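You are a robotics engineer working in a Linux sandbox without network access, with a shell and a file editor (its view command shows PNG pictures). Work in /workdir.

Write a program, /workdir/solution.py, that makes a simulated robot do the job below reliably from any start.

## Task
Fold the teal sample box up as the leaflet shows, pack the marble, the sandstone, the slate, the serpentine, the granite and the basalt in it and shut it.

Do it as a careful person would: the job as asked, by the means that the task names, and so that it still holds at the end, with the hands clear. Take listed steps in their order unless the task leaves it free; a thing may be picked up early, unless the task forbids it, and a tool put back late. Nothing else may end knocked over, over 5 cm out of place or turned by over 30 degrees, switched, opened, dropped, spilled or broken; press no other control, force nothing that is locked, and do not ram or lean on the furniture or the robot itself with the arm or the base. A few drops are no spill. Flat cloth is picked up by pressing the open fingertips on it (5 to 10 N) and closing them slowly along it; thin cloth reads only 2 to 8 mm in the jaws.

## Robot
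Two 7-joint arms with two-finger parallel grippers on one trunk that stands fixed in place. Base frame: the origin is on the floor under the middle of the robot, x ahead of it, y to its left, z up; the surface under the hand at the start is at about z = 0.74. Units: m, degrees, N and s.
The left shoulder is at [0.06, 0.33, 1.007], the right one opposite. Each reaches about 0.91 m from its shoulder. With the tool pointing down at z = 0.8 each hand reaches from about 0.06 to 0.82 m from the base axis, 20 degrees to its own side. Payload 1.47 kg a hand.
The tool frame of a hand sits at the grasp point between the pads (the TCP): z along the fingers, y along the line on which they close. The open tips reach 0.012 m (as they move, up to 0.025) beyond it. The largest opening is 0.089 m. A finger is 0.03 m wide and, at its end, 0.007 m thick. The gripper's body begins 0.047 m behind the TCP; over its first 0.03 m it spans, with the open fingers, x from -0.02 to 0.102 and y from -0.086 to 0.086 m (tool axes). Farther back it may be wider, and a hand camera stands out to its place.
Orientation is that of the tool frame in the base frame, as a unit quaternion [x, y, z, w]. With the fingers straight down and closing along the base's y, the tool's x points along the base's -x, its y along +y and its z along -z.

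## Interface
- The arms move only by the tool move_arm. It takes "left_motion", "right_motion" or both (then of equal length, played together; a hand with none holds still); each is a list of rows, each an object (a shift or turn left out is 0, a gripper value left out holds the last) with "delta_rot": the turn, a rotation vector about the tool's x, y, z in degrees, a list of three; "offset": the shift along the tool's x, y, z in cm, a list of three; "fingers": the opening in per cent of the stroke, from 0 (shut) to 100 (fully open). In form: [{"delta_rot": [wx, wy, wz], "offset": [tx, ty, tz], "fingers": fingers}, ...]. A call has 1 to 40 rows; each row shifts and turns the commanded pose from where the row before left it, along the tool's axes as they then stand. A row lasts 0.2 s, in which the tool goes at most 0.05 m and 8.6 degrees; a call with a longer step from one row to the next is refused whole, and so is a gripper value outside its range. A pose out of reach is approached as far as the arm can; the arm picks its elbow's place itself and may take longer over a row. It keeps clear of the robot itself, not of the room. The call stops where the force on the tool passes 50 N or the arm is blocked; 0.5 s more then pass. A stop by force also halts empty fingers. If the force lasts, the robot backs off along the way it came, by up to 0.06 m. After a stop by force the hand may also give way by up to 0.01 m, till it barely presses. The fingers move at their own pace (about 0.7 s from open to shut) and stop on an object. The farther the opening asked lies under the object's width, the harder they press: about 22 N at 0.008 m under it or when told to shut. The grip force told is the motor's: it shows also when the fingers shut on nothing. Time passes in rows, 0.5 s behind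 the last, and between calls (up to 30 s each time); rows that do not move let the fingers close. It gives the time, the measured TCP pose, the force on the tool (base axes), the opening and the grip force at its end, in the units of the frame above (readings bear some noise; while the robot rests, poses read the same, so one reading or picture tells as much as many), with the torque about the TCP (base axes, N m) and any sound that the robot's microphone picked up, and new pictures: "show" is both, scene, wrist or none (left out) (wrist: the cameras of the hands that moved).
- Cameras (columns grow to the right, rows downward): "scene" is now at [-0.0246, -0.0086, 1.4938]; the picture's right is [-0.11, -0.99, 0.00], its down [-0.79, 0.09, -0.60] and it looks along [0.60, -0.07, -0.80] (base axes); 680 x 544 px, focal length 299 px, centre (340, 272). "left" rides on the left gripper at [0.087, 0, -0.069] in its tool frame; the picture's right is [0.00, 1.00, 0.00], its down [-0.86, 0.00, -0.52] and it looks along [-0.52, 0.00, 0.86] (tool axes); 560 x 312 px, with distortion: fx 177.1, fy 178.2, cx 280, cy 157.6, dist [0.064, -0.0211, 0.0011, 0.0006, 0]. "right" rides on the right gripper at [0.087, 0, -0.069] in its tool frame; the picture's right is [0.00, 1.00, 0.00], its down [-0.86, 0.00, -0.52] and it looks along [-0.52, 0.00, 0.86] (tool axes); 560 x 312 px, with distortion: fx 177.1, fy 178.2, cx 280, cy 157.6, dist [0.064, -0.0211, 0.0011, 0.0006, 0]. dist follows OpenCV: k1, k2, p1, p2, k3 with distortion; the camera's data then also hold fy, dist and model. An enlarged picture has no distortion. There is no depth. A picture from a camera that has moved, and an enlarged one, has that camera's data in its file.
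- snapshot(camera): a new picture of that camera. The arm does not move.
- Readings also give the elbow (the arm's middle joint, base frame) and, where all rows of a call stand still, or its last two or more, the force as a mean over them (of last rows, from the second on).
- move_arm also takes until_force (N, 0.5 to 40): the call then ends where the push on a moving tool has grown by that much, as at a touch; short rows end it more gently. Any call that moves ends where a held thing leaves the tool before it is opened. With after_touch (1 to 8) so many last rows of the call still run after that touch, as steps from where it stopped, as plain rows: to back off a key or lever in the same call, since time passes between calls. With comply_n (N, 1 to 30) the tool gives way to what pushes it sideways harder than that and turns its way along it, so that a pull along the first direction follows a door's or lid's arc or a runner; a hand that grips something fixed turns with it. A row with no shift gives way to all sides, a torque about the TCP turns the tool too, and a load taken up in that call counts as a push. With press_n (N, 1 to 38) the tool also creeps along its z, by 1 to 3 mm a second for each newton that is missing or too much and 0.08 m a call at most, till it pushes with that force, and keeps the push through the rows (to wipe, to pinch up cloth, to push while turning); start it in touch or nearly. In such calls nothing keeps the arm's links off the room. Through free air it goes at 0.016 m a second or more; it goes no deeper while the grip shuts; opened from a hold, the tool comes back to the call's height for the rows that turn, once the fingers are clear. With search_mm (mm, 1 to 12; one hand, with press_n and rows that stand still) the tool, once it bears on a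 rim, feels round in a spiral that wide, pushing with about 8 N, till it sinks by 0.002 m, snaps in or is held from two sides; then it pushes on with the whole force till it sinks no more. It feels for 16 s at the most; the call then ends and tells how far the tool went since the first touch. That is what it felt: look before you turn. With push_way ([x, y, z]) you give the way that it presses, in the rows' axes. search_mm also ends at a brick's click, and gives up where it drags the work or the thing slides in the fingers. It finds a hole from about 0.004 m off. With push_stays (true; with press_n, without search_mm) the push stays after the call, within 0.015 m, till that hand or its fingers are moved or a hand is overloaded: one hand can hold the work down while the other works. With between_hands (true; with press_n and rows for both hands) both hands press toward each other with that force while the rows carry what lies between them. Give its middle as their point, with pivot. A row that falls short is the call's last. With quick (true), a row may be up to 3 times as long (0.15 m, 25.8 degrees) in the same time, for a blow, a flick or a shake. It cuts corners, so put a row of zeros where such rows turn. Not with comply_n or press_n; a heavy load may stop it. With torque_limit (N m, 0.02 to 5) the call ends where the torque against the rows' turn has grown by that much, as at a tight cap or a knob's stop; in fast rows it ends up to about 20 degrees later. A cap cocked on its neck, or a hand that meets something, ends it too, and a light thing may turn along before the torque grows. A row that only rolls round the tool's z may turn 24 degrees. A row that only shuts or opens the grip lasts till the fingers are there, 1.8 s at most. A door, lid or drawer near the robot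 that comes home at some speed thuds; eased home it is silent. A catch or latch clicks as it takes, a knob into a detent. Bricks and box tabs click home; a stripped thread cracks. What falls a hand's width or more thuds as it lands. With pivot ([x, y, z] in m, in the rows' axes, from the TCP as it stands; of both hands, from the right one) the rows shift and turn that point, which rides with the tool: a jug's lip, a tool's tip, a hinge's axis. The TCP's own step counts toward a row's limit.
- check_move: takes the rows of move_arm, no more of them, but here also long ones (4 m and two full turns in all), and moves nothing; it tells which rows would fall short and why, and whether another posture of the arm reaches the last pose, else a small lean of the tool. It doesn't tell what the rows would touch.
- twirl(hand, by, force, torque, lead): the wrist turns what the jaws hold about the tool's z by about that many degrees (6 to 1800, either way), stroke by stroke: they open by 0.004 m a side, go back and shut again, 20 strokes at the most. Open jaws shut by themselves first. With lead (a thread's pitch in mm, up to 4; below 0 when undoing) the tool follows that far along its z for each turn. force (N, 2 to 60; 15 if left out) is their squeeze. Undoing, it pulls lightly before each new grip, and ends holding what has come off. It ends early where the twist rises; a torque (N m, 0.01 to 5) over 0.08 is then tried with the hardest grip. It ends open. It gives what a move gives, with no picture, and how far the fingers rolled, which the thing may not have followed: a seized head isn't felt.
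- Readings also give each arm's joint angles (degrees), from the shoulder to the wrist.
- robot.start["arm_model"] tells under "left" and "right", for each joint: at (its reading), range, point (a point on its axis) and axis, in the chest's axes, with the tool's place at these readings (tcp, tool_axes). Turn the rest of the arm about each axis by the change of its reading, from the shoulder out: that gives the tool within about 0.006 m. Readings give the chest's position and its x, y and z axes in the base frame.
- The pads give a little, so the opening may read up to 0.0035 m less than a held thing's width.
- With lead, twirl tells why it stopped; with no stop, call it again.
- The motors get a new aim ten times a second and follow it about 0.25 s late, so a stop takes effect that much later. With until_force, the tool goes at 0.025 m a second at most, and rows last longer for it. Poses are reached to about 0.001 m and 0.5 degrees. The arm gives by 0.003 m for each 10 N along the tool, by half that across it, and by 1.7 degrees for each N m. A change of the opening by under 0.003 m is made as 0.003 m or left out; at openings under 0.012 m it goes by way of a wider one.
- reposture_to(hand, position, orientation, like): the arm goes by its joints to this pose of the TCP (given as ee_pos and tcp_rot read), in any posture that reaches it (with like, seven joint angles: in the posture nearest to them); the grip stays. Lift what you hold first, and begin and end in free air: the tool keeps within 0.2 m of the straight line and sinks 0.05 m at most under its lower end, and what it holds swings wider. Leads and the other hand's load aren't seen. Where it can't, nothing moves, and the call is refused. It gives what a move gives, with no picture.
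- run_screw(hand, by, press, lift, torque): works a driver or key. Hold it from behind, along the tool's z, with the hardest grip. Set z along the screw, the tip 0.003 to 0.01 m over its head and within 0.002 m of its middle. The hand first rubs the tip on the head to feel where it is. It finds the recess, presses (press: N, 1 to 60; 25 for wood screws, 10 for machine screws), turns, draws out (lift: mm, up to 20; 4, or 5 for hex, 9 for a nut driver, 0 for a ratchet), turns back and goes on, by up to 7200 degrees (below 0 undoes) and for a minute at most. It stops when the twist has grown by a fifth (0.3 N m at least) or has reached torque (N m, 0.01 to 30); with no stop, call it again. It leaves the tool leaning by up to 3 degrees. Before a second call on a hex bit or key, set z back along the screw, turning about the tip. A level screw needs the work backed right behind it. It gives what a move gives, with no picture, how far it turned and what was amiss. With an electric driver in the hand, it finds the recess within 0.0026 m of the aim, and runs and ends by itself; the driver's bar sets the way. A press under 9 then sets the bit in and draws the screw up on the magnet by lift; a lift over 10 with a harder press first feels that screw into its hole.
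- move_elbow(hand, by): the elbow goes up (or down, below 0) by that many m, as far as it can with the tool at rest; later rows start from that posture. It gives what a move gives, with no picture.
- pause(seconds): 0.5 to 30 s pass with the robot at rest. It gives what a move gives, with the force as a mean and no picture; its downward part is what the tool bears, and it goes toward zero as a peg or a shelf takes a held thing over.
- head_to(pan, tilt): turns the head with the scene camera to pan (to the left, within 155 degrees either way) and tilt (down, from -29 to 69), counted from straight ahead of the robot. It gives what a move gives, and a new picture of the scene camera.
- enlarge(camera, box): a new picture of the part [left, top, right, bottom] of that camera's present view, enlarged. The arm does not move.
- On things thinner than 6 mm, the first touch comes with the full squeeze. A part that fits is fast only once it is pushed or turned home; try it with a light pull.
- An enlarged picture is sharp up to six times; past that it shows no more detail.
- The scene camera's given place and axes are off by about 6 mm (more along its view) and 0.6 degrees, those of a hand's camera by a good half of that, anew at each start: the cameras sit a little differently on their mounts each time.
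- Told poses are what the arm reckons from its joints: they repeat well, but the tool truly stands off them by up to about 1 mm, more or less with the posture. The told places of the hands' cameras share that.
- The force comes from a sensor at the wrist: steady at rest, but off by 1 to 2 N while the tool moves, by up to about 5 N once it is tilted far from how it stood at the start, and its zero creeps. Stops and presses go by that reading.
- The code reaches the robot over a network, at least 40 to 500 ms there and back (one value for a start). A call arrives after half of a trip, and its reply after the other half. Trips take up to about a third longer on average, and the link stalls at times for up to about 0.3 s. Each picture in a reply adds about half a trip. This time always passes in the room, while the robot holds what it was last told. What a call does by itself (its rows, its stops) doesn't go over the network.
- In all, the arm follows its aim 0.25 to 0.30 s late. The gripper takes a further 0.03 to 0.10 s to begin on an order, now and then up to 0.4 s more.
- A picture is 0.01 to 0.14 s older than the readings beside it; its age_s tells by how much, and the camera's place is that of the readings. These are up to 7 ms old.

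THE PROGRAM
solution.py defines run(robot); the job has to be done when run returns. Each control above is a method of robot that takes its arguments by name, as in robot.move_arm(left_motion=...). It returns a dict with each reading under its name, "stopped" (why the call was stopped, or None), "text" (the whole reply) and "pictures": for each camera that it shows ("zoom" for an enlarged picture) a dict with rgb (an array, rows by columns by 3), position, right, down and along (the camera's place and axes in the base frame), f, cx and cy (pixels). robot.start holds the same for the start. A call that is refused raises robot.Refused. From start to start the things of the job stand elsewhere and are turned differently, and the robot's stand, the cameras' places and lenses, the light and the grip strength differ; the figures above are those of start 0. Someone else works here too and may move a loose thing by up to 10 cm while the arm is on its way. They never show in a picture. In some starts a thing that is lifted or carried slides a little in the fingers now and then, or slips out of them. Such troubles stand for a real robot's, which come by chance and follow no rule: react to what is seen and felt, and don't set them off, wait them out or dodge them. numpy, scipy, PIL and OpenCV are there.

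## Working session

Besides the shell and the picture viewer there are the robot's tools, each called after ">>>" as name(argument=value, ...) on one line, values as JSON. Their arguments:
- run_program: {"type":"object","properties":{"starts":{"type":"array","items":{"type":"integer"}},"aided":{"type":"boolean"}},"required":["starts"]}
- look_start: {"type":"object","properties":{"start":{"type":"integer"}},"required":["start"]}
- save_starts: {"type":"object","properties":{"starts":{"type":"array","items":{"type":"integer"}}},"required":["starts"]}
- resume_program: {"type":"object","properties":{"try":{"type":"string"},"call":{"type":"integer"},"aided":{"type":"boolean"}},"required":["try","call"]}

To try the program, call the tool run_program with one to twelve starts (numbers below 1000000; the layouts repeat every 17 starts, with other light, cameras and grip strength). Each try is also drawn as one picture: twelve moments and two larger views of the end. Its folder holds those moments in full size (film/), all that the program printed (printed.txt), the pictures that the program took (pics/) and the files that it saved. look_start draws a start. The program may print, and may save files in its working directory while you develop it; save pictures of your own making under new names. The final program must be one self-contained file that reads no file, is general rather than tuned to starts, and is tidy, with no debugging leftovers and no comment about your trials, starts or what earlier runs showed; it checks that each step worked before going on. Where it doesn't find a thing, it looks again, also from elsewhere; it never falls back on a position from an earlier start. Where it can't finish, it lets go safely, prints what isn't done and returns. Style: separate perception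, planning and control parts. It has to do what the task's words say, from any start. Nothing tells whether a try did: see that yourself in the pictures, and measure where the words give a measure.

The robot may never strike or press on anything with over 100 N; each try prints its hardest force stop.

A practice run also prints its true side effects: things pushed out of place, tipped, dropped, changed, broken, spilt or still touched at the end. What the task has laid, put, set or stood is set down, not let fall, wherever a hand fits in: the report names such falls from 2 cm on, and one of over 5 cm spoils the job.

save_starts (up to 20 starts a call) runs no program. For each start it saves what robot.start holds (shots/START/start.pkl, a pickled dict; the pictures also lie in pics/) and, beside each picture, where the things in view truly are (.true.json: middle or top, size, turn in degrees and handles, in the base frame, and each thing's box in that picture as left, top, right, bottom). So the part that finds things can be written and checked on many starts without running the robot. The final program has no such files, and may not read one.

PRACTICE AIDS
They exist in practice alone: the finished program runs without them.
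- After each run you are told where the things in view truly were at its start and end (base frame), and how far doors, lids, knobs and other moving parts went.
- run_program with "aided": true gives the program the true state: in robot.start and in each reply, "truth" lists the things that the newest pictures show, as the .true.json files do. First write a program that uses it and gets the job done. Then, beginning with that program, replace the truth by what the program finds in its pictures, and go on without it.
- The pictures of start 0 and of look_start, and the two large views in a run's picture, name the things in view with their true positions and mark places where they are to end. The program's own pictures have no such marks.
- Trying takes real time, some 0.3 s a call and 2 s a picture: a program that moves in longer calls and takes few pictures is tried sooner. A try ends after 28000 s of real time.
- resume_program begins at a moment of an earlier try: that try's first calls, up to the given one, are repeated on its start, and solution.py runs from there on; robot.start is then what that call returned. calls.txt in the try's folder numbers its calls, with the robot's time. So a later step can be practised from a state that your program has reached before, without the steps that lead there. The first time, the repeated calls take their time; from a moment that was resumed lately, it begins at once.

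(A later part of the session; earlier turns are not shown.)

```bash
            Pose(box.origin + share * (place.origin - box.origin) + turn(UP, share * (place.yaw - box.yaw)) @ (grip.place - box.origin),
                 turn(UP, share * (place.yaw - box.yaw)) @ grip.axes, 0) for share in np.linspace(0, 1, 9)]
            for s, grip in grips.items()}, 12, 3, holding=True)
        self.box = box.but(place.origin, place.yaw)
        self.let_go(HAND)

    def place_within_reach(self):
        """The box drawn toward the robot over the ground that its front flap has left, as far as the back ears need."""
        for pull in range(0, 101, 5):
            place = self.box.but(self.box.point(-pull, 0, 0))
            hardest = max(strain(s, pose) for s in HAND for pose in ear_strokes(place, s, BACK, 18)[0])
            if hardest < 0.7 or self.table.margin(floor_corners(place)).min() < 12:
                break
        return place

    # ---- Folding -----------------------------------------------------------------------------------------------------

    def fold_side(self, attempt, s):
        """One hand holds the floor down; the other lifts the side by its edge and bends it far over."""
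        arms, box = self.arms, self.box
        u, room = side_place(box, s, self.obstacles())
        self.approach({-s: floor_hold(box, -s, u, 60), s: side_finger(box, s, u, SIDE_EDGE + 5, 60)})
        arms.move_together({-s: [floor_hold(box, -s, u, 9)], s: [side_finger(box, s, u, SIDE_EDGE + 5, 9)]}, 20)
        arms.bear(-s, 22, -UP)
        relieved = arms.aim[-s]._replace(place=arms.aim[-s].place + arms.force(-s) * (0.5, 0.5, 0))
        arms.press(-s, 22, -UP, [between(arms.aim[-s], relieved, min(1, k / 5)) for k in range(1, 8)], push_stays=True)
        arms.move(s, [side_finger(box, s, u, SIDE_EDGE + 5, 4)], 4)
        if not arms.move(s, [side_finger(box, s, u, SIDE_EDGE + 5, -5)], 2, until_force=3):
            raise Trouble("the finger did not reach the table")
        table, edge = arms.tip(s, box)[2], SIDE_EDGE
        if box.folds[HAND[s] + " side"] < 10:
            edge = self.lift_edge(s, u, table, 11 + attempt)
        up, over, back = side_strokes(box, s, u, edge, table, 155 + 3 * attempt)
        arms.move(s, up, 6)
        arms.move(s, over, 4)
        arms.wait(5 + 2 * attempt)
        arms.move(s, back, 8)
        arms.trail = []
        arms.rise(-s, box.origin[2] + 100)

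    def lift_edge(self, s, u, table, newtons):
        """Pushes on the cut edge and carries it up by friction, which leaves it standing off the table. Tells its v."""
        arms, box = self.arms, self.box
        inward = -s * box.axes[:, 1]
        arms.move(s, [side_finger(box, s, u, SIDE_EDGE + 2, table - 0.3)], 2)
        arms.bear(s, newtons, inward, 7)
        edge = s * arms.tip(s, box, -FINGER_HALF)[1]
        if abs(edge - SIDE_EDGE) > 6:
            raise Trouble("the side's edge is not where it was seen")
        arms.aim[s] = side_finger(box, s, u, edge, table)
        arms.press(s, newtons, inward, edge_arc(box, s, u, edge, table))
        arms.aim[s] = arms.aim[s]._replace(place=arms.aim[s].place + 4 * inward)
        arms.move(s, [side_finger(box, s, u, edge + 8, arms.tip(s, box)[2])], 5)
        arms.resync(s)
        return edge

    def fold_ear(self, attempt, s, end):
        down, sweep, squeeze, away = ear_strokes(self.box, s, end, 18 - 2 * attempt)
        self.grip_sides([-s], 0, 22, 0, {s: down[0]})
        self.arms.move(s, down[1:], 20)
        self.arms.move(s, sweep, 5)
        self.arms.move(s, squeeze, 3)
        self.arms.wait(2.5 + attempt)
        self.arms.move(s, away, 10)
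        self.let_go([-s])

    def pitch(self, end, grip, top, seconds, slides):
        """Creases a wall against the table, with the hand and the slide that strain least."""
        def cost(choice):
            s, slide = choice
            path = pitch_path(self.box, side_grip(self.box, s, *grip)[2][-1], end, top, slide)
            return max(awkwardness(s, path, 0, self.obstacles()), 0.5) + slide / 1000

        s, slide = min(itertools.product(HAND, slides), key=cost)
        path = pitch_path(self.box, self.grip_sides([s], *grip)[s], end, top, slide)
        self.arms.move(s, path, 20, 5, holding=True)
        self.arms.wait(seconds)
        self.arms.move(s, path[::-1], 20, 5, holding=True)
        self.let_go([s])

    def crease_front_wall(self, attempt):
        self.pitch(FRONT, (0, 18, -20), 56 + 4 * attempt, 0.5 + attempt, [0])

    def crease_back_wall(self, attempt):
        self.pitch(BACK, (30, 36, 55), 95, 3 + 2 * attempt, range(0, 121, 20))

    def roll_front_wall(self, attempt):
        """One hand rolls the flap over the ears while the other holds the box; that one then seats the tabs."""
        arms, box = self.arms, self.box
        s = min(HAND, key=lambda hand: max(strain(hand, pose) for stroke in roll_strokes(box, hand) for pose in stroke))
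        down, up, over, low = roll_strokes(box, s)
        self.grip_sides([-s], 38, 18, 0, {s: down[0]})
        arms.move(s, down[1:], 20)
        arms.move(s, up, 8)
        arms.move(s, over, 4)
        arms.move(s, low, 3)
        arms.bear(s, 22, -UP)
        self.let_go([-s])
        arms.rise(-s, box.origin[2] + 85)
        arms.clicks = 0
        for _ in range(3):
            self.seat_tabs(-s)
            if arms.clicks:
                self.locked = True
                break
        arms.rise(s, box.origin[2] + 100)

    def seat_tabs(self, s):
        arms = self.arms
        down, squeeze, rock, off, onto = pinch_strokes(self.box, s)
        arms.move(s, down[:1])
        arms.move(s, down[1:], 10)
        arms.move(s, squeeze, 3)
        arms.move(s, rock, 3, 2)
        if arms.gap(s) > 12.5:
            arms.move(s, rock, 3, 2)
        arms.move(s, off, 3)
        arms.move(s, onto, 20)
        for newtons in (8, 16):
            arms.bear(s, newtons, -UP, 6)
        arms.rise(s, self.box.origin[2] + 85)
        arms.trail = []

    # ---- Packing -----------------------------------------------------------------------------------------------------

    def grip_width(self, name):
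        return STONE_SIZE[0] if STONES.index(name) < len(OUTER_SLOTS) else STONE_SIZE[1]

    def clear_the_lid(self):
        """Sets aside the stones that the raised lid would keep the hands from."""
        self.look_for_stones()
        lid = card_points(self.box.but(folds={"back wall": 40}))
        for name in list(self.loose):
            def reachable():
                stone = self.loose.get(name)
                return stone is None or min(best_grip(stone, self.grip_width(name), s, lid)[0] for s in HAND) < 1.1

            self.achieve(f"setting the {name} aside", reachable, lambda _: self.set_aside(name), {})

    def set_aside(self, name):
        stone, points = self.loose[name], np.vstack([self.obstacles([name]), card_points(self.box)])
        grips = [(best_grip(stone, width, s, points), s, width) for s in HAND for width in stone.size[:2]]
        (_, flip, opening), s, width = min(grips)
        stone = half_turned(stone) if flip else stone
        goal = free_spot(stone, s, self.box, self.table, [other for key, other in self.loose.items() if key != name])
        if goal is None:
            raise Trouble("there is no free place on the table")
        self.loose[name] = self.transfer(name, flip, Transfer(s, width, opening, goal, 0), points)

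    def pack(self, _name):
        name = _name
        if name not in self.loose:
            self.look_for_stones()
        if name not in self.loose:
            raise Trouble("it is not to be seen")
        box, stone, width = self.box, self.loose[name], self.grip_width(name)
        card = card_points(box)
        points = np.vstack([self.obstacles([name]), card])
        slots = [slot for slot in OUTER_SLOTS + MIDDLE_SLOTS if slot not in self.packed.values()]
        slots = [slot for slot in slots if slot in OUTER_SLOTS] or slots[:1]
        options = []
        for s in HAND:
            cost, flip, opening = best_grip(stone, width, s, points)
            for slot in slots:
                for goal in (slot_stone(box, slot), half_turned(slot_stone(box, slot))):
                    effort = max(cost, strain(s, stone_pose(goal, width, 6, 0)))
                    liking = effort + 0.3 * (s * slot[1] < 0) + 0.3 * (s * box.local(stone.origin)[1] < 0) - slot[0] / 1000
                    options.append((liking, effort, flip, slot, Transfer(s, width, opening, goal, LAST_SLIDE * (slot == MIDDLE_SLOTS[-1]))))
        _, effort, flip, slot, transfer = min(options, key=lambda option: option[0])
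        if effort > 1.5:
            self.set_aside(name)
        else:
            self.transfer(name, flip, transfer, points)
            self.packed[name] = slot

    def transfer(self, name, flip, plan, points):
        """Picks the stone up, sets it down at the goal, and tells how it lies there."""
        arms, (s, width, opening, goal, slide) = self.arms, plan
        stone = self.loose.pop(name)
        arms.approach({s: stone_pose(half_turned(stone) if flip else stone, width, 45, opening)}, self.level)
        stone = self.eyes.check_stone(s, stone)
        if stone is None:
            raise Trouble("it is no longer where it was seen")
        stone = half_turned(stone) if flip else stone
        arms.move(s, [stone_pose(stone, width, 28, opening)], 15)
        if arms.move(s, [stone_pose(stone, width, 6, opening)], 8, until_force=8):
            raise Trouble("the fingers came down on something")
        squeeze = width - 12
        arms.open(s, squeeze)
        self.check_grip(s, width)

        def over_goal(w, back=0):
            pose = stone_pose(goal, width, w, squeeze)
            return pose._replace(place=pose.place + back * self.box.axes[:, 0])

        path = carry_path(s, arms.aim[s], over_goal(6, slide), self.box, width, points)
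        arms.move(s, path[:1], 20, holding=True)
        arms.move(s, path[1:], 35, holding=True)
        self.check_grip(s, width)
        arms.move(s, [over_goal(14, slide)], 15, holding=True)
        if slide:
            arms.move(s, [over_goal(9, slide), over_goal(9)], 3, holding=True)
        arms.move(s, [over_goal(3)], 2, holding=True, until_force=4)
        arms.open(s, width + 3.5)
        arms.trail = []
        arms.move(s, [raised(arms.aim[s], 25)], 10)
        arms.move(s, [stone_pose(goal, width, 58, opening)], 20)
        placed = self.eyes.check_stone(s, goal) or self.eyes.check_stone(s, half_turned(goal))
        if placed is None:
            raise Trouble("it does not lie where it was put")
        return placed

    def check_grip(self, s, width):
        if abs(self.arms.gap(s) - width) > 5:
            raise Trouble("the stone is not in the fingers")

    # ---- Shutting ----------------------------------------------------------------------------------------------------

    def play(self, strokes, index, *arguments, **options):
        self.arms.move_together({s: stroke[index] for s, stroke in strokes.items()}, *arguments, **options)

    def crease_flaps(self, strokes, seconds):
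        """Raises the lid by its flaps, grips them and bends them over."""
        self.approach({s: stroke[0][0] for s, stroke in strokes.items()})
        self.play(strokes, 0, 20)
        self.play(strokes, 1, 12)
        self.play(strokes, 2, 5)
        if not all(1.2 < self.arms.gap(s) < 6 for s in strokes):
            raise Trouble("the flap is not in the fingers")
        self.play(strokes, 3)
        self.arms.wait(seconds)
        self.play(strokes, 4)

    def fold_wings(self, attempt):
        self.crease_flaps({s: wing_strokes(self.box, s, 108) for s in HAND}, 3 + 2 * attempt)

    def fold_tuck_flap(self, attempt):
        self.crease_flaps({RIGHT: tuck_strokes(self.box, RIGHT, 118)}, 3 + 2 * attempt)

    def guide_wings(self, attempt):
        strokes = {s: guide_strokes(self.box, s) for s in HAND}
        self.approach({s: stroke[0][0] for s, stroke in strokes.items()})
        self.play(strokes, 0, 20)
        self.play(strokes, 1, 15)
        self.play(strokes, 2, 8)
        self.arms.wait(3 + 2 * attempt)
        self.play(strokes, 3, 8)

    def shut_lid(self, _):
        """One hand backs the box while the other tucks the flap in and presses the lid down."""
        arms, stop = self.arms, backstop(self.box, LEFT)
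        down, fold, press = shut_strokes(self.box, RIGHT)
        self.approach({LEFT: stop[0]})
        arms.move(LEFT, stop[1:2], 20)
        arms.move(LEFT, stop[2:], 5)
        arms.approach({RIGHT: down[0]}, self.level)
        arms.move(RIGHT, down[1:], 20)
        arms.move(RIGHT, fold, 4, 4)
        arms.move(RIGHT, press, 4, 4)
        arms.wait(2)
        arms.rise(RIGHT, self.level)
        arms.move(LEFT, stop[1::-1], 20)


def run(robot):
    job = Job(robot)
    try:
        job.do()
    except Trouble as trouble:
        job.give_up(trouble)
E
python3 - <<'E'
s=open('src/a_geometry.py').read()
s=s.replace("from collections import namedtuple\n","from collections import namedtuple\nfrom contextlib import suppress\n")
open('src/a_geometry.py','w').write(s)
s=open('src/c_see2.py').read()
a=s.index("    def look_at"); b=s.index("    def box_has_moved")
s=s[:a]+'''    def look_at(self, guesses, moved):
        """The box after a step that may have changed these folds, or None. The likelier guess comes first."""
        for least in (0.25, 0.4):
            self.window = self.window_on(np.vstack([guess.corners() for guess in guesses]), least)
            self.last_look = self.enlarge(self.window)
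            for guess in guesses:
                found = fit_box(guess, self.last_look, moved)
                if found:
                    return found
        return None

'''+s[b:]
s=s.replace("found = self.look_at(guess, {})","found = self.look_at([guess], {})")
s=s.replace("        return teal[covered].sum() * pitch ** 2 / 40 + np.sum(support(trial, view, family) - 0.3)","        surprise = abs(trial.folds[name] - box.folds[name]) / 30\n        return teal[covered].sum() * pitch ** 2 / 40 + np.sum(support(trial, view, family) - 0.3) - surprise")
open('src/c_see2.py','w').write(s)
E
cat > dev/wrap.py <<'E'


# ---------------------------------------------------------------- dev wrapper
import pickle, base64, zlib, time, traceback
np.set_printoptions(precision=1, suppress=True, linewidth=220)
RESUME = None
STOP_AFTER = None
LOG = open("log.txt", "w", buffering=1)
def log(*a): print(*a, file=LOG)
class Spy:
    def __init__(s, r): s.r = r; s.n = 0; s.start = r.start; s.Refused = r.Refused; s.truth = {}; s.job = None
    def __getattr__(s, name):
        def f(**kw):
            out = getattr(s.r, name)(**kw); s.n += 1
            if out.get("truth"):
                t = out["truth"]; t = t.get("things", t) if isinstance(t, dict) else t
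                s.truth = {x["name"].replace("teal sample box ", "").replace("lid wing", "wing").replace("lid flap", "tuck flap"): x for x in t}
            if "left_ee_pos" in out and s.job.box is not None and name != "reposture_to":
                b = s.job.box; line = f"[{s.n}] {name[:4]} {traceback.extract_stack()[-1].name if 0 else [f.name for f in traceback.extract_stack() if f.name not in ('f','call','move','move_together','play','press','<lambda>','ach')][-1]}"
                for h in ("left", "right"):
                    if h + "_motion" in kw:
                        R = Rotation.from_quat(out[h + "_tcp_rot"]).as_matrix(); g = out[h + "_finger_gap"] * 1000
                        line += f" | {h[0]}{len(kw[h+'_motion'])} {b.local(np.array(out[h+'_ee_pos'])*1000+R[:,2]*tip_depth(g))} F{np.array(out[h+'_contact_force'])@b.axes} g{g:.1f}"
                if out["stopped"]: line += " STOP " + out["stopped"][:110]
                for l in out["text"].splitlines():
                    if "out of reach" in l or "heard" in l: line += " ## " + l[:200]
                log(line)
            return out
        return f
def compare(job, spy):
    b, T = job.box, spy.truth; o = f"[{spy.n}] LOOK ({b.origin[0]:.1f},{b.origin[1]:.1f},{b.origin[2]:.1f},{b.yaw:.1f}) sup{np.mean(support(b, job.eyes.last_look)):.2f}"
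    t = T.get("teal sample box")
    if t: o += f" err{b.origin[:2]-np.array(t['centre'][:2])*1000} {wrap(b.yaw-t['yaw']-90,180):.1f} tilt{t['tilt']}"
    for k, v in b.folds.items():
        tr = T.get(k, {}).get("now")
        if abs(v) > 2 or abs(tr or 0) > 2:
            o += f" {''.join(w[0] for w in k.split()) if ' ' in k else k}={v:.0f}" + (f"/{tr:.0f}" if tr is not None and abs(tr - v) > 1.5 else "")
    return o
class Stop(Exception): pass
def run(robot):
    spy = Spy(robot); job = spy.job = Job(spy); look, achieve, check, find = job.look, job.achieve, job.eyes.check_stone, job.eyes.find_stones
    skipping = [RESUME is not None]; t0 = time.time()
    def look2(guesses, moved):
        try: look(guesses, moved)
        finally: pickle.dump((job.eyes.mounts, [(g.origin, g.yaw, g.folds) for g in guesses], moved, spy.truth), open(f"look{spy.n}.pkl", "wb"))
        log(compare(job, spy))
    def err(name, st):
        t = spy.truth.get(name); return f"{name[:4]}" + (f"{st.origin[:2]-np.array(t['centre'][:2])*1000}{wrap(st.yaw-t['yaw'],180):.0f}" if t else f"{st.origin[:2]}")
    def check2(s, guess, *a):
        st = check(s, guess, *a); name = job.goal.split()[2]
        log(f"[{spy.n}] CHECK", st and err(name, st), st and job.box.local(st.origin)); return st
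    def find2(*a):
        f = find(*a); log(f"[{spy.n}] STONES", " ".join(err(n, s) for n, s in f.items())); return f
    def ach(goal, *a, **k):
        if skipping[0] and goal != RESUME[0]: return
        skipping[0] = False
        log(f"[{spy.n}] == {goal} ({time.time()-t0:.0f}s)")
        e = job.eyes
        pickle.dump((spy.n, goal, dict(box=(job.box.origin, job.box.yaw, job.box.folds), table=job.table.__dict__ | {"cells": None}, loose={n: (s.origin, s.yaw, s.size) for n, s in job.loose.items()},
                    packed=job.packed, locked=job.locked, mounts=e.mounts, white=e.white)), open(f"state{spy.n}.pkl", "wb"))
        achieve(goal, *a, **k)
        if goal == STOP_AFTER: raise Stop
    job.look, job.achieve, job.eyes.check_stone, job.eyes.find_stones = look2, ach, check2, find2
    if RESUME:
        def survey():
            st = pickle.loads(zlib.decompress(base64.b64decode(RESUME[1])))
            job.box = Box(*st["box"]); job.table = TableMap.__new__(TableMap); job.table.__dict__.update(st["table"])
            job.table.cells = np.indices(TableMap.SHAPE).transpose(1, 2, 0) * TableMap.CELL + TableMap.CORNER
            job.loose = {n: Stone(*s) for n, s in st["loose"].items()}; job.packed, job.locked = st["packed"], st["locked"]
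            job.eyes.mounts, job.eyes.white = st["mounts"], st["white"]; job.eyes.snapshot("scene")
            for s in HAND: job.arms.reposture(s)
            job.look([job.box], {})
        job.survey = survey
    try: job.do(); print("DONE", compare(job, spy))
    except Trouble as trouble: job.give_up(trouble)
    except Stop: print("stopped", compare(job, spy))
E
cat > build.py <<'E'
"""build.py final | dev [run state-number] [stop=goal]"""
import sys,glob,pickle,zlib,base64
s="".join(open(f).read() for f in sorted(glob.glob('/workdir/src/*.py')))
if sys.argv[1]=='dev':
    w=open('/workdir/dev/wrap.py').read(); a=[x for x in sys.argv[2:] if not x.startswith('stop=')]
    for x in sys.argv[2:]:
        if x.startswith('stop='): w=w.replace("STOP_AFTER = None","STOP_AFTER = %r"%x[5:])
    if a:
        n,goal,st=pickle.load(open(f'/workdir/runs/{a[0]}/state{a[1]}.pkl','rb')); print(n,goal)
        w=w.replace("RESUME = None","RESUME = (%r,%r)"%(goal,base64.b64encode(zlib.compress(pickle.dumps(st))).decode()))
    s+=w
open('/workdir/solution.py','w').write(s); compile(s,'solution.py','exec')
E
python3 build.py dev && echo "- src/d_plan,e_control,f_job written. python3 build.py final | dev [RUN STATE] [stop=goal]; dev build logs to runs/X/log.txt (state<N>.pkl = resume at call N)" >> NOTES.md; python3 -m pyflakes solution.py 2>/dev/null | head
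```

```text
(no output)
```

```bash
cd /workdir && wc -l src/*.py dev/wrap.py build.py && cat src/a_geometry.py
```

```text
  152 src/a_geometry.py
  219 src/b_see.py
  265 src/c_see2.py
  424 src/d_plan.py
  149 src/e_control.py
  416 src/f_job.py
   76 dev/wrap.py
   12 build.py
 1713 total
"""Fold the teal sample box as the leaflet shows, pack the six stones in it and shut it.

Parts: geometry, perception, planning, control and the job itself. Lengths are in mm and angles in degrees.
The box frame has u toward the lid, v to the left and w up from the table.
"""
import itertools
import re
from collections import namedtuple
from contextlib import suppress

import cv2
import numpy as np
from scipy.optimize import linear_sum_assignment
from scipy.spatial.transform import Rotation

# ======================================================================================================================
# Geometry
# ======================================================================================================================

LEFT, RIGHT = 1, -1
FRONT, BACK = -1, 1
HAND = {LEFT: "left", RIGHT: "right"}
END = {FRONT: "front", BACK: "back"}
UP = np.array([0.0, 0.0, 1.0])
TABLE_Z = 740.0

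CARD = 3.0
SIDE_HINGE, WALL_HINGE, WING_HINGE = 111.5, 66.5, 107.0
EAR_HINGE = {FRONT: -64.0, BACK: 63.2}
WALL, LID, SIDE_EDGE = 51.0, 123.0, 162.7

STONES = ("marble", "sandstone", "slate", "serpentine", "granite", "basalt")
STONE_SIZE = np.array([55.0, 40.0, 20.0])
LABEL_SIZE, LABEL_OFFSET = (51.0, 13.5), 10.5

Panel = namedtuple("Panel", "parent hinge outward outline")


class Trouble(Exception):
    """A step cannot be finished."""


def sin(angle):
    return np.sin(np.radians(angle))


def cos(angle):
    return np.cos(np.radians(angle))


def unit(vector):
    vector = np.asarray(vector, float)
    return vector / np.linalg.norm(vector, axis=-1, keepdims=True)


def turn(axis, angle):
    """The rotation matrix for an angle about an axis."""
    return cv2.Rodrigues(np.radians(angle) * np.asarray(axis, float))[0]


def angle_between(first, second):
    return np.degrees(np.arccos(np.clip((np.trace(first.T @ second) - 1) / 2, -1, 1)))


def wrap(angle, period=360.0):
    return (angle + period / 2) % period - period / 2


def blank_panels():
    """The panels of the flat blank, each after the one that it hangs on."""

    def both_halves(half):
        return np.array(half + [(u, -v) for u, v in reversed(half)], float)

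    panels = {
        "floor": Panel(None, (0, 0), (1, 0), both_halves([(-66.5, 111.5), (66.5, 111.5)])),
        "front wall": Panel("floor", (-66.5, 0), (-1, 0), both_halves([(-117.5, 113), (-66.5, 113)])),
        "wall top": Panel("front wall", (-117.5, 0), (-1, 0), both_halves([(-124.5, 109.1), (-117.5, 109.1)])),
        "inner wall": Panel("wall top", (-124.5, 0), (-1, 0), both_halves(
            [(-173.5, 45), (-176.5, 46.5), (-176.5, 78.5), (-173.5, 80), (-173.5, 106.1), (-124.5, 109)])),
        "back wall": Panel("floor", (66.5, 0), (1, 0), both_halves([(66.5, 111.6), (117.5, 111.6)])),
        "lid": Panel("back wall", (117.5, 0), (1, 0), both_halves([(117.5, 107.7), (240.5, 107.7)])),
        "tuck flap": Panel("lid", (240.5, 0), (1, 0), both_halves([(240.5, 102.2), (283.1, 90.5)])),
    }
    ear = np.array([(0, 115.3), (0, 160.8), (38.5, 160.8), (58.7, 151), (58.7, 115.3)])
    side = np.array([(EAR_HINGE[FRONT], SIDE_HINGE), (EAR_HINGE[FRONT], SIDE_EDGE), (EAR_HINGE[BACK], SIDE_EDGE),
                     (EAR_HINGE[BACK], SIDE_HINGE)])
    wing = np.array([(123.9, 107), (124.8, 113), (128.8, 120.5), (137.6, 130.2), (152.3, 140.5), (170.5, 150.1),
                     (217.3, 150.1), (234.1, 107)])
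    for s, hand in HAND.items():
        panels[hand + " side"] = Panel("floor", (0, s * SIDE_HINGE), (0, s), side * (1, s))
        for e, end in END.items():
            panels[f"{hand} {end} ear"] = Panel(hand + " side", (EAR_HINGE[e], 0), (e, 0), ear * (e, s) + (EAR_HINGE[e], 0))
        panels[hand + " wing"] = Panel("lid", (0, s * WING_HINGE), (0, s), wing * (1, s))
    return panels


PANELS = blank_panels()


class Frame:
    """A place on the table, turned about the vertical."""

    def __init__(self, origin, yaw):
        self.origin = np.array(origin, float)
        self.yaw = float(yaw)
        self.axes = turn(UP, yaw)

    def point(self, *local):
        return self.origin + self.axes @ local

    def local(self, point):
        return (point - self.origin) @ self.axes


class Box(Frame):
    """Where the box stands and how far each of its panels is folded up."""

    def __init__(self, origin, yaw, folds=None):
        super().__init__(origin, yaw)
        self.folds = dict.fromkeys(PANELS, 0.0) | (folds or {})

    def but(self, origin=None, yaw=None, folds=None):
        return Box(self.origin if origin is None else origin, self.yaw if yaw is None else yaw,
                   self.folds | (folds or {}))

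    def placements(self):
        """For each panel, the rotation and shift that take its points from the flat blank to the base frame."""
        placed = {None: (self.axes, self.origin)}
        for name, panel in PANELS.items():
            axes, shift = placed[panel.parent]
            fold = turn((panel.outward[1], -panel.outward[0], 0), self.folds[name])
            hinge = np.array([*panel.hinge, CARD / 2])
            placed[name] = (axes @ fold, shift + axes @ (hinge - fold @ hinge))
        return (np.array([placed[name][0] for name in PANELS]), np.array([placed[name][1] for name in PANELS]))

    def corners(self, names=PANELS):
        """The corners of these panels, in the base frame."""
        return np.vstack([np.column_stack([panel.outline, np.full(len(panel.outline), CARD / 2)]) @ axes.T + shift
                          for (name, panel), axes, shift in zip(PANELS.items(), *self.placements()) if name in names])


class Stone(Frame):
    """A block by the middle of its foot; its size is along its own x, y and z."""

    def __init__(self, origin, yaw, size=STONE_SIZE):
        super().__init__(origin, yaw)
        self.size = np.array(size, float)

    def but(self, origin, yaw):
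        return Stone(origin, yaw, self.size)
```

```bash
cd /workdir && cat src/b_see.py
```

```text
# ======================================================================================================================
# Perception
# ======================================================================================================================

# The stones' colours, as logarithms of red, green and blue relative to the paper of their labels.
STONE_COLOURS = {"marble": (-0.13, -0.16, -0.2), "sandstone": (-0.21, -0.4, -0.78), "slate": (-1.3, -1.33, -1.33),
                 "serpentine": (-0.69, -0.51, -0.68), "granite": (-0.32, -0.63, -0.74), "basalt": (-0.76, -0.79, -0.78)}

Sighting = namedtuple("Sighting", "stone score colour paper")


def sample(image, pixels):
    """The image's values at these (column, row) places, in the places' shape."""
    flat = np.clip(pixels.reshape(-1, 2), -9, 9999).astype(np.float32)
    rows = np.resize(flat, (len(flat) // 1024 + 1, 1024, 2)) if len(flat) else np.zeros((1, 1, 2), np.float32)
    values = cv2.remap(image, rows, None, cv2.INTER_LINEAR, borderMode=cv2.BORDER_REPLICATE)
    return values.reshape(-1, *image.shape[2:])[:len(flat)].reshape(pixels.shape[:-1] + image.shape[2:])


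class View:
    """A picture with its camera. The mount is how far the camera sits off its told place: a shift and a turn."""

    def __init__(self, picture, camera, mount):
        self.camera = camera
        self.rgb = np.asarray(picture["rgb"], np.float32)
        self.size = np.array(self.rgb.shape[1::-1])
        self.told_place = np.array(picture["position"]) * 1000
        told = np.column_stack([picture["right"], picture["down"], picture["along"]])
        self.told_axes = Rotation.from_matrix(told).as_matrix()
        self.focal = np.array([picture["f"], picture.get("fy", picture["f"])])
        self.centre = np.array([picture["cx"], picture["cy"]]) - 0.5
        self.dist = np.array(picture.get("dist", np.zeros(5)), float)
        self.set_mount(mount)
        red, green, blue = cv2.split(cv2.GaussianBlur(self.rgb, (0, 0), 0.7))
        self.tealness = green - 0.9 * red
        self.teal = np.clip((np.minimum(green, 1.1 * blue) - red) / (green + 15) * 5 - 0.6, 0, 1)

    def set_mount(self, mount):
        self.place = self.told_place + self.told_axes @ mount[:3]
        self.axes = self.told_axes @ turn(mount[3:], 1)

    def project(self, points):
        local = (points - self.place) @ self.axes
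        x, y = np.moveaxis(local[..., :2] / np.maximum(local[..., 2:], 1), -1, 0)
        if self.dist.any():
            k1, k2, p1, p2, k3 = self.dist
            r2 = np.minimum(x * x + y * y, 3.5)
            gain = 1 + r2 * (k1 + r2 * (k2 + r2 * k3))
            x, y = (x * gain + 2 * p1 * x * y + p2 * (r2 + 2 * x * x), y * gain + p1 * (r2 + 2 * y * y) + 2 * p2 * x * y)
        return np.stack([x, y], -1) * self.focal + self.centre

    def rays(self, pixels):
        flat = (pixels - self.centre) / self.focal
        if self.dist.any():
            flat = cv2.undistortPoints(flat.reshape(-1, 1, 2), np.eye(3), self.dist).reshape(-1, 2)
        return np.column_stack([flat, np.ones(len(flat))]) @ self.axes.T

    def on_level(self, pixels, height):
        rays = self.rays(pixels)
        return self.place + rays * ((height - self.place[2]) / np.minimum(rays[:, 2:], -0.05))

    def shows(self, pixels, margin=4):
        return np.all((pixels > margin) & (pixels < self.size - 1 - margin), axis=-1)


class CardModel:
    """Tells what a camera sees of a box: which panel a ray meets, and where teal faces end."""

    SCALE, CORNER = 4, np.array([-190.0, -175.0])

    def __init__(self):
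        self.chart = np.full((490 * self.SCALE, 350 * self.SCALE), -1, np.int8)
        points, along, outward, owner = [], [], [], []
        for index, panel in enumerate(PANELS.values()):
            outline = panel.outline
            cells = ((outline - self.CORNER) * self.SCALE - 0.5)[:, ::-1]
            cv2.fillPoly(self.chart, [np.round(cells * 16).astype(np.int32)], index, shift=4)
            sense = np.sign(cv2.contourArea(outline.astype(np.float32), True))
            for first, second in zip(outline, np.roll(outline, -1, axis=0)):
                length = np.linalg.norm(second - first)
                way = (second - first) / length
                for run in np.linspace(2, length - 2, int(length / 5)):
                    points.append(first + run * way)
                    along.append([*way, 0])
                    outward.append([sense * way[1], -sense * way[0], 0])
                    owner.append(index)
        self.points, self.along, self.outward, self.owner = map(np.array, (points, along, outward, owner))
        self.cut = self.panel_at(self.points + self.outward[:, :2]) < 0

    def panel_at(self, flat):
        cells = np.clip((flat - self.CORNER) * self.SCALE, 0, np.array(self.chart.shape) - 1).astype(int)
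        return self.chart[cells[..., 0], cells[..., 1]]

    def cast(self, placements, eye, rays):
        """For each ray, the panel that it meets first (-1 for none), whether on a face, and how far out."""
        axes, shifts = placements
        eyes = np.einsum("pij,pi->pj", axes, eye - shifts)[:, None]
        ways = rays @ axes
        rise = np.where(np.abs(ways[..., 2]) < 1e-6, 1e-6, ways[..., 2])
        near, far = np.sort([-eyes[..., 2] / rise, (CARD - eyes[..., 2]) / rise], axis=0)
        own = np.arange(len(axes))[:, None]
        face, through = (self.panel_at(eyes[..., :2] + depth[..., None] * ways[..., :2]) == own for depth in (near, far))
        depths = np.where(face, near, np.where(through, (near + far) / 2, np.inf))
        first, each = depths.argmin(0), np.arange(len(rays))
        return np.where(np.isfinite(depths[first, each]), first, -1), face[first, each], depths[first, each]

    def place(self, placements, chosen, heights):
        axes, shifts = (part[self.owner[chosen]] for part in placements)
        return np.einsum("nij,nj->ni", axes, np.column_stack([self.points[chosen], heights])) + shifts

    def outline(self, box, view, panels=None):
        """The visible points where a teal face ends: which, on what face, their pixels and their outward normals."""
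        placements = box.placements()
        chosen = np.arange(len(self.points))
        if panels is not None:
            chosen = chosen[np.isin(self.owner, [list(PANELS).index(name) for name in panels])]
        axes, shifts = (part[self.owner[chosen]] for part in placements)
        heights = np.where(np.einsum("ni,ni->n", axes[..., 2], view.place - shifts) > 0, CARD, 0)
        points = self.place(placements, chosen, heights)
        pixels = view.project(points)
        along, outward = (view.project(points + np.einsum("nij,nj->ni", axes, way[chosen])) - pixels
                          for way in (self.along, self.outward))
        normals = unit(along[:, ::-1] * (1, -1) + 1e-9)
        normals *= np.where(np.sum(normals * outward, 1) > 0, 1, -1)[:, None]
        inner, inner_face, _ = self.cast(placements, view.place, view.rays(pixels - 2.5 * normals))
        outer, outer_face, _ = self.cast(placements, view.place, view.rays(pixels + 1.8 * normals))
        ends = (outer < 0) | (self.cut[chosen] & ~outer_face & (outer == self.owner[chosen]))
        seen = view.shows(pixels) & (inner == self.owner[chosen]) & inner_face & ends
        return chosen[seen], heights[seen], pixels[seen], normals[seen]


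MODEL = CardModel()


def find_edges(view, pixels, normals, reach):
    """Where teal ends along each normal, in pixels from the given place, and how clear that edge is (0 to 1)."""
    steps = np.arange(-reach - 1.5, reach + 1.75, 0.5)
    profile = sample(view.tealness, pixels[:, None] + steps[:, None] * normals[:, None])
    drop = (profile[:, :-4] - profile[:, 4:]) / (np.maximum(profile[:, :-4], 0) + 30)
    steep = profile[:, :-4] - profile[:, 4:]
    best = (steep[:, 1:-1] * (1 - 0.4 * np.abs(steps[3:-3]) / reach)).argmax(1) + 1
    before, peak, after = (steep[np.arange(len(best)), best + k] for k in (-1, 0, 1))
    fine = np.clip((before - after) / np.minimum(2 * (before - 2 * peak + after), -1e-6), -1, 1)
    offsets = steps[2:-2][best] + 0.5 * fine
    behind = sample(view.teal, pixels + (offsets[:, None] - 2.5) * normals)
    return offsets, np.clip(drop[np.arange(len(best)), best] * 5 - 0.4, 0, 1) * np.minimum(2 * behind, 1)


def adjust(make, start, spread, views, reaches):
    """Moves the numbers from which make builds a box (and sets the views' mounts) till its outline fits the views."""
    values, spread = np.array(start, float), np.asarray(spread, float)
    for reach in reaches:
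        box = make(values)
        matches = []
        for view in views:
            chosen, heights, pixels, normals = MODEL.outline(box, view)
            offsets, clear = find_edges(view, pixels, normals, reach)
            matches.append((view, chosen, heights, pixels + offsets[:, None] * normals, normals, clear))

        def misses(trial):
            placements = make(trial).placements()
            return np.concatenate([np.sum((view.project(MODEL.place(placements, chosen, heights)) - found) * normals, 1)
                                   for view, chosen, heights, found, normals, _ in matches])

        miss = misses(values)
        slopes = np.column_stack([(misses(values + step) - miss) * 100 for step in np.diag(spread / 100)])
        clear, change = np.concatenate([match[-1] for match in matches]), np.zeros(len(values))
        for width in (reach, reach / 2, reach / 3):
            weights = clear / (1 + ((miss + slopes @ change) / width) ** 2) ** 2
            change = -np.linalg.solve(slopes.T * weights @ slopes + np.eye(len(values)),
                                      slopes.T @ (weights * miss) + (values - start) / spread)
        values += change * spread
    return make(values), values


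def support(box, view, panels=None):
    """For each visible point of the box's outline, how well the view bears it out (0 to 1)."""
    _, _, pixels, normals = MODEL.outline(box, view, panels)
    offsets, clear = find_edges(view, pixels, normals, 3)
    return clear * np.exp(-(offsets / 2) ** 2)


def search_box(box, view, shifts, turns):
    """The place and turn, out of those given, at which the box covers the view's teal best."""
    _, _, pixels, normals = MODEL.outline(box, view)
    placements, every = box.placements(), max(1, len(pixels) // 120)
    pixels, normals = pixels[::every], normals[::every]
    depths = MODEL.cast(placements, view.place, view.rays(pixels - 2.5 * normals))[2]
    margin = 9 * view.focal[0] / depths[:, None]
    rays = view.rays(np.vstack([pixels - margin * normals, pixels + margin * normals]))
    signs = np.where(MODEL.cast(placements, view.place, rays)[0] < 0, -1.0, 1.0)
    probes = box.local(view.place + rays * np.tile(depths, 2)[:, None])
    soft = cv2.GaussianBlur(view.teal, (0, 0), float(np.median(margin)) / 3)
    origins = box.origin + np.array([(x, y, 0) for x in shifts for y in shifts])
    scores = np.array([sample(soft, view.project(origins[:, None] + probes @ turn(UP, box.yaw + yaw).T)) @ signs
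                       for yaw in turns])
    best_turn, best_origin = np.unravel_index(scores.argmax(), scores.shape)
    return box.but(origins[best_origin], box.yaw + turns[best_turn])


def calibrate(box, views):
    """Finds the flat blank and the cameras' mounts together, from views of it out of different poses."""
    cameras = sorted({view.camera for view in views})
    mount_spread = np.array([4, 4, 8, 0.4, 0.4, 0.4])
    pose_spread = np.repeat([0.5, 0.07], 3)

    def make(values):
        mounts, slips = np.split(values[4:].reshape(-1, 6), [len(cameras)])
        for view, slip in zip(views, slips):
            view.set_mount(mounts[cameras.index(view.camera)] + slip)
        return box.but(values[:3], values[3])

    spread = np.concatenate([[30, 30, 3, 5]] + [mount_spread * (1 if name == "scene" else 0.6) for name in cameras]
                            + [pose_spread * (0.01 if view.camera == "scene" else 1) for view in views])
    start = np.r_[box.origin, box.yaw, np.zeros(len(spread) - 4)]
    box, values = adjust(make, start, spread, views, (12, 8, 5, 3, 2, 2))
    return box, dict(zip(cameras, values[4:].reshape(-1, 6)))
```

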